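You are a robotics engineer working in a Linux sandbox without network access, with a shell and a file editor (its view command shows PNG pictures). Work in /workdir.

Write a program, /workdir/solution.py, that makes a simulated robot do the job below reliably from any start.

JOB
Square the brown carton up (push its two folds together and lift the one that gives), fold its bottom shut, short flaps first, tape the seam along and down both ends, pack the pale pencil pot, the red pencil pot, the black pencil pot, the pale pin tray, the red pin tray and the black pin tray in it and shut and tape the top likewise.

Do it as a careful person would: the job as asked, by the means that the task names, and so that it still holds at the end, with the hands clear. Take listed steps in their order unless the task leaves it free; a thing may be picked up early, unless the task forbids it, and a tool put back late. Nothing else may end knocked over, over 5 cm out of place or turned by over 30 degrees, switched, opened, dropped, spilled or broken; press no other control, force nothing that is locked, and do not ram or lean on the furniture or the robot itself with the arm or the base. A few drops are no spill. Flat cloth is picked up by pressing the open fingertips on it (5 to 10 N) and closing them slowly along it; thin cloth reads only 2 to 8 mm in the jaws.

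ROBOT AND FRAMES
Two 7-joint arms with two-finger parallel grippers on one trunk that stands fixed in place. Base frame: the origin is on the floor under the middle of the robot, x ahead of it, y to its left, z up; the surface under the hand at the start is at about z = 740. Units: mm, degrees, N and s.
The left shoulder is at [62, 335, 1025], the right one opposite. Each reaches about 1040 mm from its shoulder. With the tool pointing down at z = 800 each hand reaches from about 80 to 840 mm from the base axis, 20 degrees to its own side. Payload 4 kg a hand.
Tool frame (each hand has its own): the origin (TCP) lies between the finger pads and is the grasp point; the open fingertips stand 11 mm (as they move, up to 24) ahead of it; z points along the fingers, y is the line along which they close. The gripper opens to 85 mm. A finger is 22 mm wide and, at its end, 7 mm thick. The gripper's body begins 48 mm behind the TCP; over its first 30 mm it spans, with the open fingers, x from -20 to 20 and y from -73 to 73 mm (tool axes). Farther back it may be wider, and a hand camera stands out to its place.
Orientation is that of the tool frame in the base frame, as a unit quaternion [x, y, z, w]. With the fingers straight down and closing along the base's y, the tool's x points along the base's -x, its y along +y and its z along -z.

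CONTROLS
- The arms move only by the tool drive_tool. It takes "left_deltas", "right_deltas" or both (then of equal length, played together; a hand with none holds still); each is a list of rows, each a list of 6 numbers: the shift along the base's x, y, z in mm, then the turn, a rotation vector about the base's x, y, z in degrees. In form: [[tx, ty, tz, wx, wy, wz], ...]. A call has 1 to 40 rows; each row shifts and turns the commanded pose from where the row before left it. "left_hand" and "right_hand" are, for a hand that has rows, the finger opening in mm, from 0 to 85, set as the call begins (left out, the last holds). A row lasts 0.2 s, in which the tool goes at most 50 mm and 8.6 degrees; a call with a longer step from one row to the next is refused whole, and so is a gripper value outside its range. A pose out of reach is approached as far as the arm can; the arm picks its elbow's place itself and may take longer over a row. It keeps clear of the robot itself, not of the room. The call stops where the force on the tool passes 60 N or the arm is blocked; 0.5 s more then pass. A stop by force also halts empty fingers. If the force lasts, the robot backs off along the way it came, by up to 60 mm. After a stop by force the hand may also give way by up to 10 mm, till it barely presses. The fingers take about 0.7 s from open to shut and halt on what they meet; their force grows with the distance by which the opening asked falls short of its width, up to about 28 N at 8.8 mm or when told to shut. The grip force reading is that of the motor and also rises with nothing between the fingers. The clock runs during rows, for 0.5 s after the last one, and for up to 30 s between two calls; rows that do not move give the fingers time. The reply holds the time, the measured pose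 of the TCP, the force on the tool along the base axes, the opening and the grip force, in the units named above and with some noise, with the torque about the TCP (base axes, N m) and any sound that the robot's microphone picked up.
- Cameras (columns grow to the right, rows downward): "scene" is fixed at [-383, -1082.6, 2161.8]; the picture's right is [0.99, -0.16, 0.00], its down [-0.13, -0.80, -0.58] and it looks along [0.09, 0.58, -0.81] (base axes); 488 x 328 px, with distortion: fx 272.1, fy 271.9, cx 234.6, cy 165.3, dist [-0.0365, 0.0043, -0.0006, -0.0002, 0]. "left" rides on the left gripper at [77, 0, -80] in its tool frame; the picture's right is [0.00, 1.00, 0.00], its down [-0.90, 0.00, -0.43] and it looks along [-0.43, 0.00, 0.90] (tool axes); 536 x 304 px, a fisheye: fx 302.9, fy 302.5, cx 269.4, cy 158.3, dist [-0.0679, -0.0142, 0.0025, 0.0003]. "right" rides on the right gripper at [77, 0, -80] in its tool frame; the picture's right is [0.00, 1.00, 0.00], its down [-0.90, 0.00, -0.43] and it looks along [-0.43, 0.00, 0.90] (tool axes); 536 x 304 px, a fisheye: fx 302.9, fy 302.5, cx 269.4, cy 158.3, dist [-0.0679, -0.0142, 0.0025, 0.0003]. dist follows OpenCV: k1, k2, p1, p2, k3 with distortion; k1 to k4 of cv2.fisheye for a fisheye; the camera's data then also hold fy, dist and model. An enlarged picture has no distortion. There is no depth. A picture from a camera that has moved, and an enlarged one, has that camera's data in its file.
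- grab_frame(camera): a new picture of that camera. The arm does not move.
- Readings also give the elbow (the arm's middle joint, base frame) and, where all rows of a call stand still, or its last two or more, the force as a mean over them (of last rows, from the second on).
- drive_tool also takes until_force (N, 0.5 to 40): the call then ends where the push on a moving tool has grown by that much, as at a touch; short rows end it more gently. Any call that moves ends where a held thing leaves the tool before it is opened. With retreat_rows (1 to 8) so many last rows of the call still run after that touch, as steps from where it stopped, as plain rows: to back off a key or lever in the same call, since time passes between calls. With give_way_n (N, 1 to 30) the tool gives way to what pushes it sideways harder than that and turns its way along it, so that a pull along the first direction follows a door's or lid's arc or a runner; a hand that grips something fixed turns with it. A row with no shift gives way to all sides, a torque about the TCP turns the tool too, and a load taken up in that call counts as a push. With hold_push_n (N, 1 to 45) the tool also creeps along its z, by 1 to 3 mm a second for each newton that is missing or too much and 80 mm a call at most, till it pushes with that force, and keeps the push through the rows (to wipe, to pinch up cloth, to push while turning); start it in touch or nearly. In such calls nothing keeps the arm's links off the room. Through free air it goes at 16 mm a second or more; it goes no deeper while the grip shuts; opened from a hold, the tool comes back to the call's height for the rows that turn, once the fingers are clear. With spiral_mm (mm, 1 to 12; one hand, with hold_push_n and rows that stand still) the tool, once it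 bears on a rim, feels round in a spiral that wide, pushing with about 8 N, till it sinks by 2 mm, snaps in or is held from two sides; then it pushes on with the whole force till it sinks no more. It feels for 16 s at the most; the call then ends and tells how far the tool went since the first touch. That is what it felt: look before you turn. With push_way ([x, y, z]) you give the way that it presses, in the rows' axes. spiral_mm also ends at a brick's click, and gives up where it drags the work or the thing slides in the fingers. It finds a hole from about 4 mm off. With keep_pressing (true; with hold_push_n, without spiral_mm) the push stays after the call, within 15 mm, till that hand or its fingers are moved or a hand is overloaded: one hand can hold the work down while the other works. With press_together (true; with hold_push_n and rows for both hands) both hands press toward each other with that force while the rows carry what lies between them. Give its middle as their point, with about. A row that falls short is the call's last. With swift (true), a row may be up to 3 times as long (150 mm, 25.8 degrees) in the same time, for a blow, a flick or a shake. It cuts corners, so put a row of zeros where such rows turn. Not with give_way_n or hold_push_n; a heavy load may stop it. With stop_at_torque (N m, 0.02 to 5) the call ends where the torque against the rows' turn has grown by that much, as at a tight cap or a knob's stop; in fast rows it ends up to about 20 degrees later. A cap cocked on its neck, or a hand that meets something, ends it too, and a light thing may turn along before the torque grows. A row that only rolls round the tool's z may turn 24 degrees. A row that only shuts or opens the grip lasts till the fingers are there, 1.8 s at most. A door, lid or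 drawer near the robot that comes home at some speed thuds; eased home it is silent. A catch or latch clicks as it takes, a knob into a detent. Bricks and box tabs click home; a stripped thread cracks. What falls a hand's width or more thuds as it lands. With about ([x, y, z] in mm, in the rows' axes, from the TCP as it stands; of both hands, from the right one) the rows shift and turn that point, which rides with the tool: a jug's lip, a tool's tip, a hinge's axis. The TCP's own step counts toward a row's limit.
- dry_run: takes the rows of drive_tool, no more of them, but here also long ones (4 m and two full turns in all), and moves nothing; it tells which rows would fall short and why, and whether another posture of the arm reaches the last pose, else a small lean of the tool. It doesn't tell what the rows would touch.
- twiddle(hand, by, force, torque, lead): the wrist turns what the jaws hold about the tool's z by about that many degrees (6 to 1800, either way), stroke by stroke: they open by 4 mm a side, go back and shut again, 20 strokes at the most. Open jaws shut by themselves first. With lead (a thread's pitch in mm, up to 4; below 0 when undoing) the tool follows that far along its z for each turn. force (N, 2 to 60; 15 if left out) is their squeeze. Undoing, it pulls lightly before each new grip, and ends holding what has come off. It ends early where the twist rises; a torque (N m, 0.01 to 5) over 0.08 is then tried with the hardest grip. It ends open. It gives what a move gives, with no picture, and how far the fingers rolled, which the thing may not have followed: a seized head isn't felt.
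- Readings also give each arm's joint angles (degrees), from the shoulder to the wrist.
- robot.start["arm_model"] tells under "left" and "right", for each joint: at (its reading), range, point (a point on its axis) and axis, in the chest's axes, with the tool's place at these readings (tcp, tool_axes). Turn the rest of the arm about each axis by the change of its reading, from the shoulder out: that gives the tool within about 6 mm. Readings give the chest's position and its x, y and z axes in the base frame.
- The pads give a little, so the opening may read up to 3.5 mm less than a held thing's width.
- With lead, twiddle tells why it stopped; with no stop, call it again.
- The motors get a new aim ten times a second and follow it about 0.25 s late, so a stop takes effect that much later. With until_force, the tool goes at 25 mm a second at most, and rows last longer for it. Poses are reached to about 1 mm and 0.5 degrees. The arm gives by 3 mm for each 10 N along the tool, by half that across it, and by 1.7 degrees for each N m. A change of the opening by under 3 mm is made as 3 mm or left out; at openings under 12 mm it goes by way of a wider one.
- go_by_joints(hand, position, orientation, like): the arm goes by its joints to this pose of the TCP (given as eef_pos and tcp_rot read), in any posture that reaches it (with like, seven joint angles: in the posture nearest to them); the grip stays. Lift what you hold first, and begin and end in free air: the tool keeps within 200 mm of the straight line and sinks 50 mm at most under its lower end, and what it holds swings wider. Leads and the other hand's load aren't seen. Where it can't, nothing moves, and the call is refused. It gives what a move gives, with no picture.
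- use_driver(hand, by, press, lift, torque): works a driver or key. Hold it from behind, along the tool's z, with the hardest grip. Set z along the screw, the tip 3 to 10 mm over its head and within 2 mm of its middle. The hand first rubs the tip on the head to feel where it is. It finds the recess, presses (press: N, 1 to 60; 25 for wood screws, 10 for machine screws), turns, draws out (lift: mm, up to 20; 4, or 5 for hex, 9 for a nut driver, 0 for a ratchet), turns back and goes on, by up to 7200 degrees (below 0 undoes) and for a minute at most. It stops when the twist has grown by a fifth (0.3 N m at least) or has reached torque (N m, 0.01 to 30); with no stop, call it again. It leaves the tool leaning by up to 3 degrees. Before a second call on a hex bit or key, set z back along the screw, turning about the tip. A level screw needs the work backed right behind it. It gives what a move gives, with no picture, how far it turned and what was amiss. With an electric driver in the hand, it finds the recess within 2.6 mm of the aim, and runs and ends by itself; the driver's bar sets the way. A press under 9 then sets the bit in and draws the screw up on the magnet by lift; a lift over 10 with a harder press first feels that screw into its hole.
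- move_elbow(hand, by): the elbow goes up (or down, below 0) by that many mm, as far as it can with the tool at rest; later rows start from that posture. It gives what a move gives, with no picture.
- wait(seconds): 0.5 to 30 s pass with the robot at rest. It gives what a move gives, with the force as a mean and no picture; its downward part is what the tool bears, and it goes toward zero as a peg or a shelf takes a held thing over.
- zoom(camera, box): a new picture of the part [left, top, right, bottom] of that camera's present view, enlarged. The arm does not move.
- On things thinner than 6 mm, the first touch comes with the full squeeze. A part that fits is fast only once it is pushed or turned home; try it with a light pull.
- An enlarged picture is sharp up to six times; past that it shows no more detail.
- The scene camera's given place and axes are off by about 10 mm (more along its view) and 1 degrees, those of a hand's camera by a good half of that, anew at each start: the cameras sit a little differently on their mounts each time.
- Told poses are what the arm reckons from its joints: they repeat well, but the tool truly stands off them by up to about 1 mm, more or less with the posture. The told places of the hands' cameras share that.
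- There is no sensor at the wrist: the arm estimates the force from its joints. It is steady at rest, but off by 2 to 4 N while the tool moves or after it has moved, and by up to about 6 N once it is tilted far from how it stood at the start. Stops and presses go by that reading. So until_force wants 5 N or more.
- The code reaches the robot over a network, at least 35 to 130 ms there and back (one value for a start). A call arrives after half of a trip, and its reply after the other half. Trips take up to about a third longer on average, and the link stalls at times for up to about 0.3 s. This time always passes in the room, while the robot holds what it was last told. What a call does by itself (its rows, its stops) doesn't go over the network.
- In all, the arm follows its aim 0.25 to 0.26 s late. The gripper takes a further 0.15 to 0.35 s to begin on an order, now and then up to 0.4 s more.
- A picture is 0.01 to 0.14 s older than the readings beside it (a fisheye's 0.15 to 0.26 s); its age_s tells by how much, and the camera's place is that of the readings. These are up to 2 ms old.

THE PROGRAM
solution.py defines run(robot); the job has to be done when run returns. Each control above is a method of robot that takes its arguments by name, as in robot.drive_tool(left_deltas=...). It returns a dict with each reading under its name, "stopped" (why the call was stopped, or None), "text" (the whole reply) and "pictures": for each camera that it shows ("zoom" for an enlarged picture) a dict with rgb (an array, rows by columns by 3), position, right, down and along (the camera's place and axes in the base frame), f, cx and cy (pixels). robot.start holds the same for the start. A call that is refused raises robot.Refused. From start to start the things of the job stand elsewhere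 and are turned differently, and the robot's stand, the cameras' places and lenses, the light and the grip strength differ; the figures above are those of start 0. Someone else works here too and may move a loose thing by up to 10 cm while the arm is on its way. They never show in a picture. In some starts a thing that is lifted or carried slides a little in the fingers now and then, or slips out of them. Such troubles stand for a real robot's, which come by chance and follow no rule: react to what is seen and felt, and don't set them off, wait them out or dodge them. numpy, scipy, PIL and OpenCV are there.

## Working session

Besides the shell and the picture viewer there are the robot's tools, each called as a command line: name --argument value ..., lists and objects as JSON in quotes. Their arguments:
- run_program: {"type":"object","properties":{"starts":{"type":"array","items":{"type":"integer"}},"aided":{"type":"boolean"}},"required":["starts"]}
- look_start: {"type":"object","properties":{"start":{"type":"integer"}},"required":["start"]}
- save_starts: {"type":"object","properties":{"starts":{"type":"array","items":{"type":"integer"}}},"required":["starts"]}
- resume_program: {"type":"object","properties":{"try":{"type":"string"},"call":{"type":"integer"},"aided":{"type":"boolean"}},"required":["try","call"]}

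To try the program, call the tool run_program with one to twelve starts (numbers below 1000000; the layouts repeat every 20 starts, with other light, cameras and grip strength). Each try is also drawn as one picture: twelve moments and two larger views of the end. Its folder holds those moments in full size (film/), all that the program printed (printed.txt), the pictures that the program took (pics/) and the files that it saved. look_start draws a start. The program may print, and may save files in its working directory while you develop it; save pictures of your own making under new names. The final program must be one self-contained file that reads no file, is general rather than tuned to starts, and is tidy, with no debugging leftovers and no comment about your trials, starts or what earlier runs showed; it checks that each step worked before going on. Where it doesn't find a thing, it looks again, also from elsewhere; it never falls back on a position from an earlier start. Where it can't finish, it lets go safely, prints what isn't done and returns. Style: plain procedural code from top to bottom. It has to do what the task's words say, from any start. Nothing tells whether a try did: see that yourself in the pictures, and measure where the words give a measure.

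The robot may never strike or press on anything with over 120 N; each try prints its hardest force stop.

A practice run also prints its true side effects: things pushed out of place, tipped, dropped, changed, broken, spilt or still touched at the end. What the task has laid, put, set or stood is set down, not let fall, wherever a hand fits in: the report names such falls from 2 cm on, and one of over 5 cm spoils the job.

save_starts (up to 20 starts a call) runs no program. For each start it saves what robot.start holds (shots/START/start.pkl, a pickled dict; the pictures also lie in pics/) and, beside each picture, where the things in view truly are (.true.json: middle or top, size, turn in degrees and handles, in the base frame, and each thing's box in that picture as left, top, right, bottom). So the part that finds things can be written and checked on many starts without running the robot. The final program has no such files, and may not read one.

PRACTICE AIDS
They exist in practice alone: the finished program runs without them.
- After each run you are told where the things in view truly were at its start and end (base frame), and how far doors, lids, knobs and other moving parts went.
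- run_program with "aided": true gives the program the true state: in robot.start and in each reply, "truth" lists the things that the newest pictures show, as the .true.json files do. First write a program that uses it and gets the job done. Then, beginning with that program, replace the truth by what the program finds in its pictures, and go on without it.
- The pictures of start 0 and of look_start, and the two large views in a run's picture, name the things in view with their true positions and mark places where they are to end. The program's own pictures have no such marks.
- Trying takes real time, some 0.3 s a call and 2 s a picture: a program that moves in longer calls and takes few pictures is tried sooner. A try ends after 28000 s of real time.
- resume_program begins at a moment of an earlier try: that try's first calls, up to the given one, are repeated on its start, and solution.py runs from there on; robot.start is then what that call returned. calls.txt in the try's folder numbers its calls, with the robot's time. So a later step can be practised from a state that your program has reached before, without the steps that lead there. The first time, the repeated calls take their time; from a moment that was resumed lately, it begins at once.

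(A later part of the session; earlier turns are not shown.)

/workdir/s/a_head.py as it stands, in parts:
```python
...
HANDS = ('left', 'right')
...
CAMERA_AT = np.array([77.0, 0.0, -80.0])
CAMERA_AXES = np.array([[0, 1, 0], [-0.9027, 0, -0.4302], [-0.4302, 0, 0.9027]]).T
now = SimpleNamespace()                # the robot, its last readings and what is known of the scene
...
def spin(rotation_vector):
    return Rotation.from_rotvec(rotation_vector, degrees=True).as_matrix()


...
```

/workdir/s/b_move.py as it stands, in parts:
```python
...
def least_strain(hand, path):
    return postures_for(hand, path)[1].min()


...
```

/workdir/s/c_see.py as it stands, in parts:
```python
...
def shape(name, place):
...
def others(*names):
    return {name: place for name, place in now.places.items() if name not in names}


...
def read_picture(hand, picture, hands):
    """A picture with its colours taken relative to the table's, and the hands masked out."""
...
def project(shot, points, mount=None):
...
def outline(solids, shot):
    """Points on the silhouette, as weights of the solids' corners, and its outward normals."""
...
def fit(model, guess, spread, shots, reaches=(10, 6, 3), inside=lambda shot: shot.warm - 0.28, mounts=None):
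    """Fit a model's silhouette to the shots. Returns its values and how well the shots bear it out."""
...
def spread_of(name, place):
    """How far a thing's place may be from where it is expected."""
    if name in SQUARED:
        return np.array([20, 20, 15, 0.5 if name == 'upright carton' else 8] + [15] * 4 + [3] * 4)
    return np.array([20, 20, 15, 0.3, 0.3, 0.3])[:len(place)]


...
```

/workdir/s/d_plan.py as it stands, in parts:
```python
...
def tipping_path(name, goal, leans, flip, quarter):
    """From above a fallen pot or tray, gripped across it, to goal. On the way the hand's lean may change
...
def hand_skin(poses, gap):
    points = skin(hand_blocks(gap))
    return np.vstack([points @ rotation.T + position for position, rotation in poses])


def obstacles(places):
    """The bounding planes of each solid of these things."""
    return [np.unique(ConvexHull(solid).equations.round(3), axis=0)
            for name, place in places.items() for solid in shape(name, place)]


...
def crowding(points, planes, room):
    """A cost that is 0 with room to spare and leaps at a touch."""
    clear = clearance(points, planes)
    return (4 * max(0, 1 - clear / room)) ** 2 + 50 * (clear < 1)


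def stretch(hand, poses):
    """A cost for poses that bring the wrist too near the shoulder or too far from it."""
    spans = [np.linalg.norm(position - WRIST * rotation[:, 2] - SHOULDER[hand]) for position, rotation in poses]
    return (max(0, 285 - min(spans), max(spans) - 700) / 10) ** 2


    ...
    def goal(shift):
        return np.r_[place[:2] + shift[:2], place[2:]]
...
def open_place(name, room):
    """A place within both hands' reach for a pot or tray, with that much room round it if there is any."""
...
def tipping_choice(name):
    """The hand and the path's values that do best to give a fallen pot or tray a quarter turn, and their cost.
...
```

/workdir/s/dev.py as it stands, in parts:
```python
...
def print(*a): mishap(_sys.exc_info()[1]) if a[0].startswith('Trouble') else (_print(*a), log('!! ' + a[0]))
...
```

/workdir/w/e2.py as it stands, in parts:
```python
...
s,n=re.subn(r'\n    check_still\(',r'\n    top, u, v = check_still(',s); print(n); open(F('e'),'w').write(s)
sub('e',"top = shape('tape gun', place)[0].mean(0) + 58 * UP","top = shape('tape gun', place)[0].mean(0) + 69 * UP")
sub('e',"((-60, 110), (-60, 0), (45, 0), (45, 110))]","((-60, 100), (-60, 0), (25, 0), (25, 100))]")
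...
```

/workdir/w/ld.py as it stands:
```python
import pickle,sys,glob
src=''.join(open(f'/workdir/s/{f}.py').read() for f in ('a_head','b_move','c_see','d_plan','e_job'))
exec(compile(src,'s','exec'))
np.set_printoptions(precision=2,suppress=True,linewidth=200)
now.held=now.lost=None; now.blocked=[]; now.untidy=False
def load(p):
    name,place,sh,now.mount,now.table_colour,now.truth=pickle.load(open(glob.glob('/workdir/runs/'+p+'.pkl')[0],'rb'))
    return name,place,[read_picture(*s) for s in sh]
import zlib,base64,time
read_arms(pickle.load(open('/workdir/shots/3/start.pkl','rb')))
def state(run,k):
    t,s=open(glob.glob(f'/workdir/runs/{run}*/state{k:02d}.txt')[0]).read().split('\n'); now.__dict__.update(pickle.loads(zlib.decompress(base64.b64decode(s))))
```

View /workdir/w/o.png

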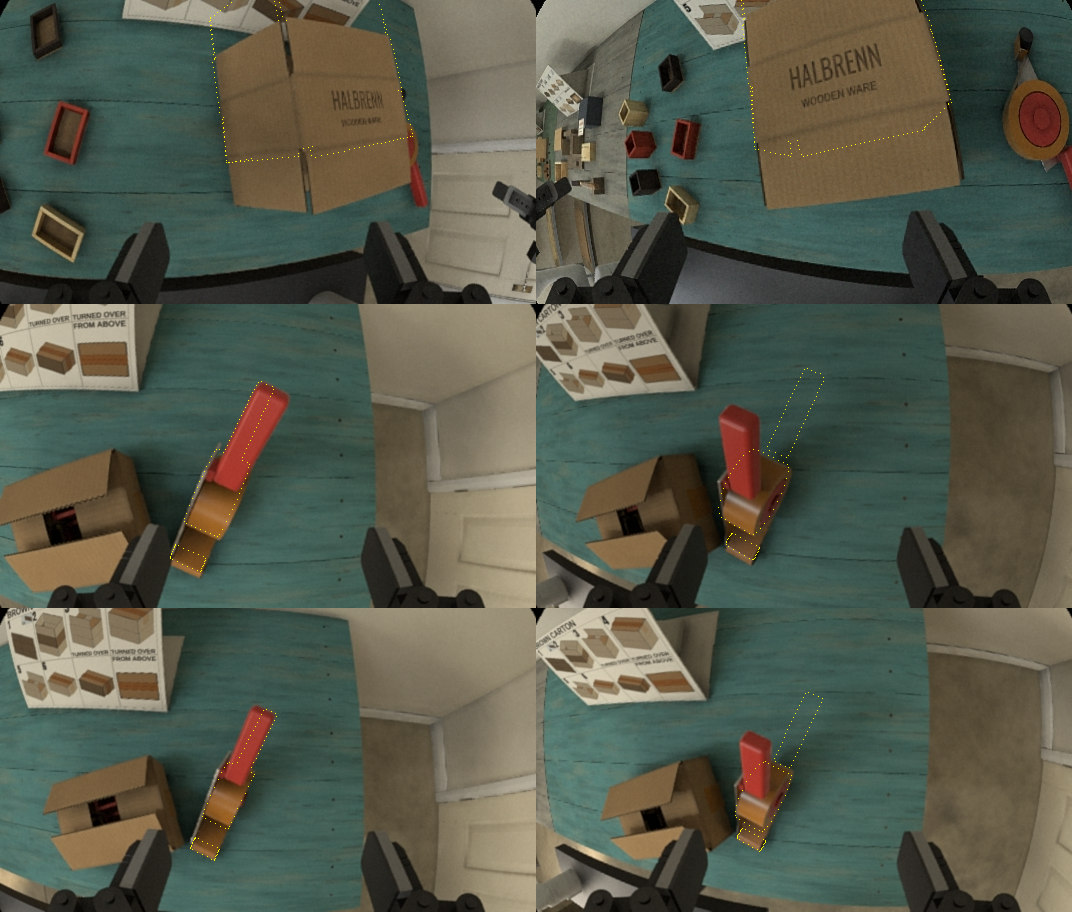

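```bash
cd /workdir/w; cat > t20.py <<'E'
from ld import *
name,place,shots=load('086_start87/v093*'); print([t for t in now.truth if 'gun' in t['name']][0])
for pitch in (44,47,50,53):
    lie=Rotation.from_matrix(spin([0,pitch,0])@spin([-90,0,0])).as_rotvec(degrees=True)
    g=np.r_[500,-514,156,lie]; p,s=fit(lambda p: shape(name,p),g,spread_of(name,g),shots,(12,8,4,3)); print(pitch,lie,p,s)
for run,k,name,place in (('086_start91',8,'pale pencil pot',[380,-100,-33,0,90,0]),('086_start85',9,'red pencil pot',[400,-20,-89,0,180,0]),('086_start88',9,'red pencil pot',[575,-204,-77,0,90,0])):
    state(run,k); now.places[name]=np.array(place,float); planes=obstacles(others(name)); goal=open_place(name,110)
    print(run,{n[:9]:p[:3].round().astype(int).tolist() for n,p in now.places.items()},goal)
    print(tipping_choice(name)); res=[]
    for hand in HANDS:
        for yaw in range(-180,180,30):
            for way in (((-20, 70), 1), ((-45, 45), 1), ((-45, 45), -1)):
                path=tipping_path(name,np.r_[goal[:2],yaw,goal[3:]],*way,0)
                c=[stretch(hand,path),crowding(hand_skin(path[:5],70),planes,15),crowding(hand_skin(path[5:],70),planes,15)]
                res.append((sum(c),hand,yaw,way,c,path))
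    res.sort(key=lambda e:e[0])
    for r in res[:5]: print('  ',r[1:4],np.round(r[4],1),round(least_strain(r[1],r[5]),1))
E
OMP_NUM_THREADS=1 python3 t20.py
```

```text
{'name': 'red tape gun', 'centre': [501.0, -514.0, 827.0], 'size': [307.0, 125.0, 58.0], 'yaw': 156.0, 'tilt': 90, 'foot_top_z': [671.0, 983.0], 'handles': [[546.0, -534.0, 908.0]]}
44 [-85.15  34.4   34.4 ] [ 495.54 -508.61  157.1   -85.04   34.37   34.43] 0.5294117647058824
47 [-84.46  36.72  36.72] [ 504.63 -514.32  156.19  -84.34   36.76   36.82] 0.632
50 [-83.72  39.04  39.04] [ 502.31 -514.8   155.38  -83.79   38.99   38.96] 0.8363636363636363
53 [-82.94  41.35  41.35] [ 503.18 -514.96  154.79  -82.93   41.33   41.34] 0.6698113207547169
086_start91 {'leaflet': [710, -335, -90], 'pale penc': [380, -100, -33], 'red penci': [460, 10, -28], 'black pen': [535, 144, -28], 'pale pin ': [419, 167, -54], 'red pin t': [247, -27, 76], 'black pin': [574, -9, -3], 'tape gun': [395, -672, 10], 'upright c': [441, -319, -79]} [ 380. -100.  -33.    0.   90.    0.]
(('right', array([ 380., -100.,  -33.,    0.,   90.,    0.]), (0, 0), -1, 0), np.float64(20.278789384084646))
   ('left', 30, ((-20, 70), 1)) [ 0.  68.2  1. ] 11.2
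   ('right', -60, ((-20, 70), 1)) [ 0.  68.2  1. ] 8.4
   ('left', 0, ((-20, 70), 1)) [ 0.  68.2  7.4] 10.0
   ('right', -180, ((-45, 45), -1)) [ 0.  78.   1.3] 1.4
   ('right', -90, ((-45, 45), -1)) [ 0.  78.   1.3] 3.2
086_start85 {'leaflet': [708, -134, -90], 'red penci': [400, -20, -89], 'black pen': [309, 293, 23], 'pale pin ': [265, 160, 62], 'red pin t': [413, 140, -15], 'black pin': [581, 217, 25], 'tape gun': [394, -550, 30], 'upright c': [439, -257, -70]} [380. -20. -89.   0. 180.   0.]
(('right', array([380., -20., -89.,   0., 180.,   0.]), (0, 0), -1, 1), np.float64(20.40294117060924))
   ('left', 0, ((-20, 70), 1)) [ 0.  70.4  0. ] 26.7
   ('left', 30, ((-20, 70), 1)) [ 0.  70.4  0. ] 12.0
   ('right', 0, ((-20, 70), 1)) [ 0.  70.4  0. ] 9.9
   ('right', -30, ((-20, 70), 1)) [ 0.  70.4  0.6] 8.4
   ('right', -60, ((-20, 70), 1)) [ 0.  70.4  1.8] 10.5
086_start88 {'leaflet': [1036, 12, -90], 'red penci': [575, -204, -77], 'black pen': [353, 46, 1], 'pale pin ': [292, 138, -78], 'red pin t': [474, 44, 47], 'black pin': [641, 100, 4], 'tape gun': [487, -663, 12], 'upright c': [467, -337, -80]} [ 380. -100.  -77.    0.   90.    0.]
(('right', array([ 380., -100.,  -77.,    0.,   90.,    0.]), (-25, -25), 1, 1), np.float64(24.69806772072468))
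   ('right', -180, ((-45, 45), 1)) [  0. 161.   0.] 3.7
   ('right', -180, ((-45, 45), -1)) [  0. 161.   0.] 1.4
   ('right', -150, ((-45, 45), 1)) [  0. 161.   0.] 9.8
   ('right', -150, ((-45, 45), -1)) [  0. 161.   0.] 4.1
   ('right', -120, ((-45, 45), 1)) [  0. 161.   0.] 6.0
```

```bash
cd /workdir/w; cat > t21.py <<'E'
from ld import *
import os,collections
D=collections.defaultdict(list)
for run in sorted(glob.glob('/workdir/runs/0[78]*')):
    r=os.path.basename(run)
    if not os.path.exists(run+'/state01.txt'): continue
    state(r,1); D[int(r.split('start')[1])%20].append((r.replace('_start',':'),now.places['leaflet'].round().astype(int).tolist()))
for k in sorted(D):
    m=np.median([p for _,p in D[k]],axis=0); print(k,m,len(D[k]),[(r,p) for r,p in D[k] if np.abs(p-m).max()>8])
E
python3 t21.py; ls ../runs/086_start88/pics | head -14; head -12 ../runs/086_start88/log.txt | cut -c1-120
```

```text
0 [ 757. -368.  -92.] 4 []
1 [ 816.  -251.5  -84.5] 4 [('073:1', [759, -234, -90]), ('074:1', [779, -231, -85]), ('081:41', [854, -270, -84]), ('086:81', [853, -269, -84])]
2 [ 770.5 -365.  -103. ] 4 []
3 [ 709. -234.  -90.] 4 []
4 [ 734.5 -130.   -83. ] 4 []
5 [ 709. -135.  -90.] 5 []
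6 [ 846. -200.  -76.] 5 []
7 [ 763.  -165.5  -94. ] 4 []
8 [1036.    4.  -90.] 3 [('073:8', [1038, -28, -90])]
9 [ 794. -194.  -99.] 5 []
10 [739. -89. -94.] 5 []
11 [ 710. -335.  -90.] 3 []
12 [ 759. -284.  -90.] 4 []
13 [ 802.  -104.5  -92.5] 4 []
14 [ 654. -150.  -87.] 3 []
15 [ 739. -212.  -83.] 2 []
16 [ 758. -235.  -90.] 3 []
17 [ 779.  -230.5  -85. ] 4 []
18 [ 836. -302.  -85.] 5 []
19 [1031.   20.  -90.] 3 [('081:59', [1031, -72, -90])]
000_left.json
000_left.png
000_right.json
000_right.png
000_scene.json
000_scene.png
006_left.json
006_left.png
007_right.json
007_right.png
010_left.json
010_left.png
011_right.json
011_right.png
0 find the things t 0.0
1 make room for the carton t 20.3
2 square the carton up t 20.3
  48 flat carton [ 368.1 -293.3  -73.7] 0.97 
  59 flat carton [ 400.5 -295.5  -74.1] 0.73 
  59 flat carton [ 400.5 -295.5  -74.1] 0.73 
  69 flat carton [ 398.2 -294.1  -73.5] 0.74 
  72 flat carton [ 395.4 -292.3  -74.2] 0.52 
  106 lying carton [ 402 -313  -73   13   -2    2  -18   -1    0    0    0   -1] 0.96 err [ 1.1 -1.3 -0.6] bb=0 lb=0 rb=
  106 flat carton [ 365.3 -383.6  -73.6] 0.45 
  106 lying carton [ 402 -313  -73   13   -2    2  -18   -1    0    0    0   -1] 0.96 err [ 1.1 -1.3 -0.6] bb=0 lb=0 rb=
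3 stand it bottom up t 106.4
```

```bash
cd /workdir/w; cat >> ld.py <<'E'
import json,os
def pic(f):
    j=json.load(open(f[:-4]+'.json')); j={k:(np.array(v) if isinstance(v,list) else v) for k,v in j.items()}; j['rgb']=cv2.imread(f)[:,:,::-1].copy(); return j
def survey_shots(run):
    d=f'/workdir/runs/{run}/pics/'; fs=[f for f in sorted(glob.glob(d+'*.png')) if '/000_' not in f and 'scene' not in f][:8]; ps=[(f[-8:-4]=='left' and 'left' or 'right',pic(f)) for f in fs]; out=[]
    def pose(p):
        R=np.column_stack([p[k] for k in ('right','down','along')])@CAMERA_AXES.T; return (p['position']-R@CAMERA_AT,R),85
    for i in range(0,8,2):
        hands={h:pose(p) for h,p in ps[i:i+2]}; out+=[read_picture(h,p,hands) for h,p in ps[i:i+2]]
    return out
def true_leaflet(layout):
    for run in sorted(glob.glob('/workdir/runs/0[78]*')):
        if int(run.split('start')[1])%20!=layout: continue
        for f in sorted(glob.glob(run+'/v*.pkl'))[:14]:
            for t in pickle.load(open(f,'rb'))[5]:
                if t['name']=='leaflet': return np.r_[t['centre'][:2],t['yaw']],t['size']
E
cat > t22.py <<'E'
from ld import *
T={k:true_leaflet(k) for k in range(20)}; pickle.dump(T,open('leaf.pkl','wb'))
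for k,v in T.items(): print(k,v)
ims=[]
for run in ('086_start88','086_start81'):
    state(run,1); shots=survey_shots(run); row=[]
    for s in (shots[2],shots[3],shots[5]):
        im=np.ascontiguousarray(s.picture['rgb'][:,:,::-1]); so=shape('leaflet',T[int(run[-2:])%20][0]); w,n=outline(so,s)
        for q in project(s,w@np.vstack(so)): cv2.circle(im,tuple(q.round().astype(int).tolist()),1,(0,255,255),-1)
        row.append(im)
    ims.append(np.hstack(row))
cv2.imwrite('o.png',np.vstack(ims))
E
python3 t22.py
```

```text
0 None
1 None
2 None
3 None
4 (array([ 732., -130.,  -83.]), [420.0, 193.0, 265.0])
5 (array([ 707., -135.,  -90.]), [420.0, 193.0, 265.0])
6 None
7 None
8 None
9 None
10 (array([737., -88., -94.]), [420.0, 193.0, 265.0])
11 None
12 None
13 None
14 None
15 None
16 None
17 None
18 None
19 (array([ 680., -397.,  -99.]), [420.0, 193.0, 265.0])Traceback (most recent call last):
  File "/workdir/w/t22.py", line 8, in <module>
    im=np.ascontiguousarray(s.picture['rgb'][:,:,::-1]); so=shape('leaflet',T[int(run[-2:])%20][0]); w,n=outline(so,s)
                                                                            ~~~~~~~~~~~~~~~~~~~^^^
TypeError: 'NoneType' object is not subscriptable
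```

View /workdir/w/o.png

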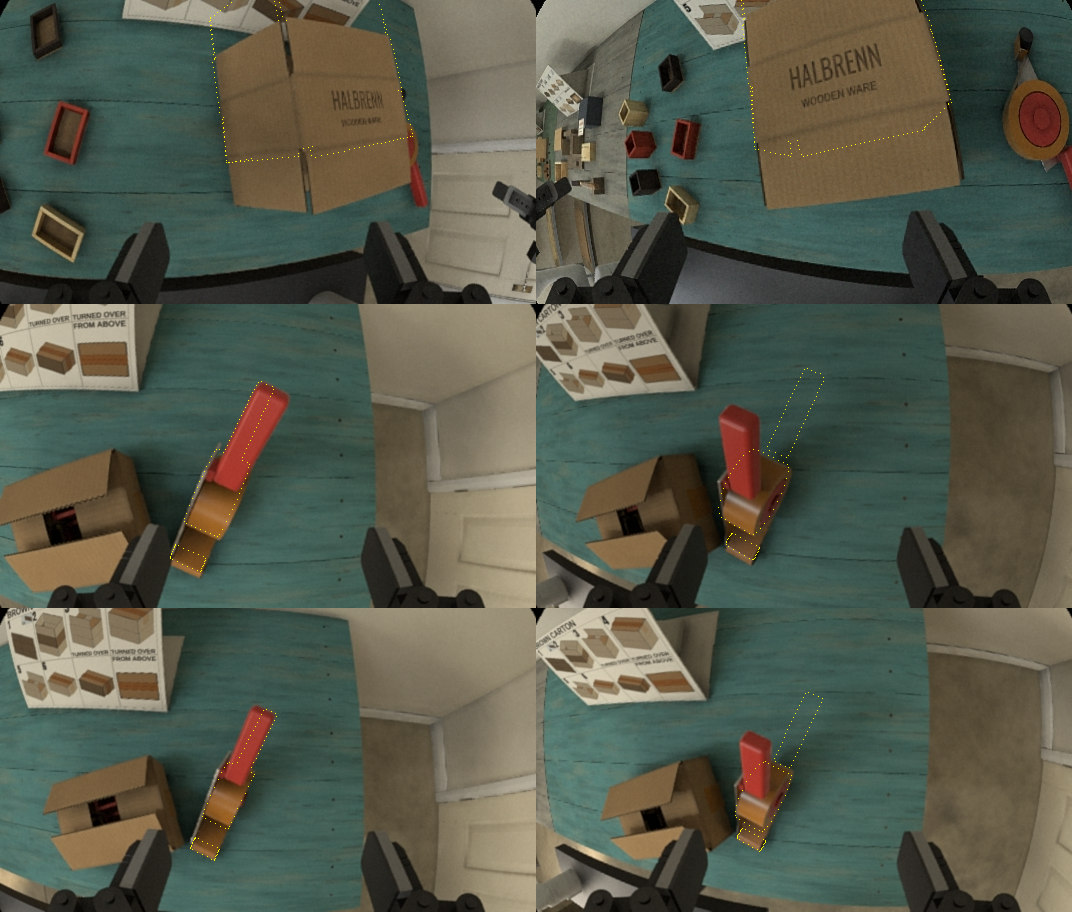

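```bash
cd /workdir; ls; wc -l s/*.py; cp -r s s_bak11; cat s/a_head.py; cat w/ld.py; cat w/t22.py
```

```text
pics
runs
s
s_bak1
s_bak10
s_bak2
s_bak3
s_bak4
s_bak5
s_bak6
s_bak7
s_bak8
s_bak9
shots
solution.py
start0
w
   136 s/a_head.py
   247 s/b_move.py
   342 s/c_see.py
   510 s/d_plan.py
   101 s/dev.py
   760 s/e_job.py
  2096 total
"""Square a flat carton up, tape its bottom, pack six things in it and tape its top.

Units are mm, degrees and N in the robot's base frame. A pose is (position, rotation matrix).
The carton's own axes are u (along the seam, from its left end to its right end), v (across
the seam, away from the robot) and UP.
"""
from bisect import insort
from contextlib import suppress
from itertools import product
from types import SimpleNamespace

import cv2
import numpy as np
from scipy.optimize import least_squares
from scipy.spatial import ConvexHull
from scipy.spatial.transform import Rotation

HANDS = ('left', 'right')
SIDE = {'left': -1, 'right': 1}        # the end of the carton, along u, that each hand works at
UP = np.array([0.0, 0.0, 1.0])
TABLE = 740.0
SHOULDER = {'left': np.array([60.0, 332, 1025]), 'right': np.array([60.0, -332, 1025])}
WRIST, REACH = 310, 715                # the wrist's distance behind the TCP, and at most from the shoulder
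TABLE_TOP = np.array([[0, 0, 1, -TABLE]])
MAST = np.array([-60.0, 0.0])          # the post that stands behind and between the arms

POT, TRAY = (52, 52, 70), (80, 52, 34)
ITEMS = {'pale pencil pot': POT, 'red pencil pot': POT, 'black pencil pot': POT,
         'pale pin tray': TRAY, 'red pin tray': TRAY, 'black pin tray': TRAY}

# The carton's outer half sizes, and the length of its flaps.
HALF_LENGTH, HALF_WIDTH, HALF_HEIGHT, FLAP = 113.0, 83.0, 48.0, 82.0
SURE, GLIMPSED = 0.6, 0.4              # the share of an outline that pictures must bear out
STYLES = list(product((58, 48), (25, 40, 55, 70, 85)))   # how a hand may lean and roll on the carton's end
SPREAD = 66                            # the fingers' gap as they press on the carton's end
SQUARED = ('lying carton', 'inverted carton', 'upright carton')

# The tape gun's own frame: x from the handle to the nose, z along the roll's axle.
GUN_HEIGHT = TABLE + 29
ROLLER = np.array([141.5, -50.5, 0.0])
HUB = np.array([37.5, 8.5, 25.0])
GUN_POSTURE = np.array([55, -55, 80, 100, -160, -55, -130])   # taken up so, it tapes within the joints' limits
HANDLE_END = np.array([-128.0, -17, 2])
LEG = 46                               # how far a strip of tape runs down each end of the carton

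# The ways in which a thing that has fallen may lie, as rotation vectors from upright.
ON_SIDE, ON_LONG_SIDE, UPSIDE_DOWN = (0, 90, 0), (90, 0, 0), (0, 180, 0)
LIES = {'tape gun': [(180, 0, 0), (90, -5, 5), (-89, -16, -16)]}
LIES.update({name: [ON_SIDE] + [ON_LONG_SIDE] * (size is TRAY) for name, size in ITEMS.items()})

# A hand camera in its tool's frame: place, and axes right, down, along as columns.
CAMERA_AT = np.array([77.0, 0.0, -80.0])
CAMERA_AXES = np.array([[0, 1, 0], [-0.9027, 0, -0.4302], [-0.4302, 0, 0.9027]]).T

now = SimpleNamespace()                # the robot, its last readings and what is known of the scene


class Failed(Exception):
    """A step has not worked."""


class OutOfReach(Failed):
    """An arm has not got to a pose."""


class NotFound(Failed):
    """The pictures do not show a thing."""


# ---------------------------------------------------------------- geometry

def sin(degrees):
    return np.sin(np.radians(degrees))


def cos(degrees):
    return np.cos(np.radians(degrees))


def unit(vector):
    return np.asarray(vector, float) / np.linalg.norm(vector)


def turn(axis, degrees):
    return Rotation.from_rotvec(unit(axis) * degrees, degrees=True).as_matrix()


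def spin(rotation_vector):
    return Rotation.from_rotvec(rotation_vector, degrees=True).as_matrix()


def turn_between(first, second):
    return Rotation.from_matrix(second @ first.T).as_rotvec(degrees=True)


def heading(yaw):
    """The level axes u and v of a thing that is turned by yaw."""
    return np.array([cos(yaw), sin(yaw), 0.0]), np.array([-sin(yaw), cos(yaw), 0.0])


def tool_axes(fingers, camera_side):
    """The tool's rotation, from the way its fingers point and the side its camera is on."""
    z = unit(fingers)
    x = unit(camera_side - z * (camera_side @ z))
    return np.column_stack([x, np.cross(z, x), z])


def shifted(pose, shift):
    return pose[0] + shift, pose[1]


def block(x, y, z):
    return np.array(list(product(x, y, z)), float)


def drum(x, y, radius, z):
    angles = np.arange(0, 360, 15)
    return np.array([(x + radius * cos(a), y + radius * sin(a), h) for a in angles for h in z])


def tip_reach(gap):
    """How far the fingertips stand ahead of the TCP."""
    return np.interp(gap, [0, 40, 50, 70, 85], [24, 22.7, 22.3, 17, 11])


def hand_blocks(gap):
    """The hand's bulk in the tool frame: fingers, body, camera and wrist."""
    tip, inner = tip_reach(gap), gap / 2
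    blocks = []
    for s in (-1, 1):
        blocks += [block((-11, 11), (s * inner, s * (inner + 8)), (tip - 24, tip)),
                   block((-14, 14), (s * inner, s * (inner + 15)), (tip - 40, tip - 24)),
                   block((-20, 20), (s * inner, s * min(73, inner + 36)), (tip - 56, tip - 40)),
                   block((-20, 20), (0, s * min(73, inner + 62)), (-85, tip - 56))]
    return blocks + [block((-36, 36), (-36, 36), (-135, -75)), block((-56, 99), (-18, 18), (-124, -86)),
                     block((-40, 78), (-47, 47), (-160, -135)), block((-44, 44), (-44, 44), (-330, -160))]
import pickle,sys,glob
src=''.join(open(f'/workdir/s/{f}.py').read() for f in ('a_head','b_move','c_see','d_plan','e_job'))
exec(compile(src,'s','exec'))
np.set_printoptions(precision=2,suppress=True,linewidth=200)
now.held=now.lost=None; now.blocked=[]; now.untidy=False
def load(p):
    name,place,sh,now.mount,now.table_colour,now.truth=pickle.load(open(glob.glob('/workdir/runs/'+p+'.pkl')[0],'rb'))
    return name,place,[read_picture(*s) for s in sh]
import zlib,base64,time
read_arms(pickle.load(open('/workdir/shots/3/start.pkl','rb')))
def state(run,k):
    t,s=open(glob.glob(f'/workdir/runs/{run}*/state{k:02d}.txt')[0]).read().split('\n'); now.__dict__.update(pickle.loads(zlib.decompress(base64.b64decode(s))))
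import json,os
def pic(f):
    j=json.load(open(f[:-4]+'.json')); j={k:(np.array(v) if isinstance(v,list) else v) for k,v in j.items()}; j['rgb']=cv2.imread(f)[:,:,::-1].copy(); return j
def survey_shots(run):
    d=f'/workdir/runs/{run}/pics/'; fs=[f for f in sorted(glob.glob(d+'*.png')) if '/000_' not in f and 'scene' not in f][:8]; ps=[(f[-8:-4]=='left' and 'left' or 'right',pic(f)) for f in fs]; out=[]
    def pose(p):
        R=np.column_stack([p[k] for k in ('right','down','along')])@CAMERA_AXES.T; return (p['position']-R@CAMERA_AT,R),85
    for i in range(0,8,2):
        hands={h:pose(p) for h,p in ps[i:i+2]}; out+=[read_picture(h,p,hands) for h,p in ps[i:i+2]]
    return out
def true_leaflet(layout):
    for run in sorted(glob.glob('/workdir/runs/0[78]*')):
        if int(run.split('start')[1])%20!=layout: continue
        for f in sorted(glob.glob(run+'/v*.pkl'))[:14]:
            for t in pickle.load(open(f,'rb'))[5]:
                if t['name']=='leaflet': return np.r_[t['centre'][:2],t['yaw']],t['size']
from ld import *
T={k:true_leaflet(k) for k in range(20)}; pickle.dump(T,open('leaf.pkl','wb'))
for k,v in T.items(): print(k,v)
ims=[]
for run in ('086_start88','086_start81'):
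    state(run,1); shots=survey_shots(run); row=[]
    for s in (shots[2],shots[3],shots[5]):
        im=np.ascontiguousarray(s.picture['rgb'][:,:,::-1]); so=shape('leaflet',T[int(run[-2:])%20][0]); w,n=outline(so,s)
        for q in project(s,w@np.vstack(so)): cv2.circle(im,tuple(q.round().astype(int).tolist()),1,(0,255,255),-1)
        row.append(im)
    ims.append(np.hstack(row))
cv2.imwrite('o.png',np.vstack(ims))
```

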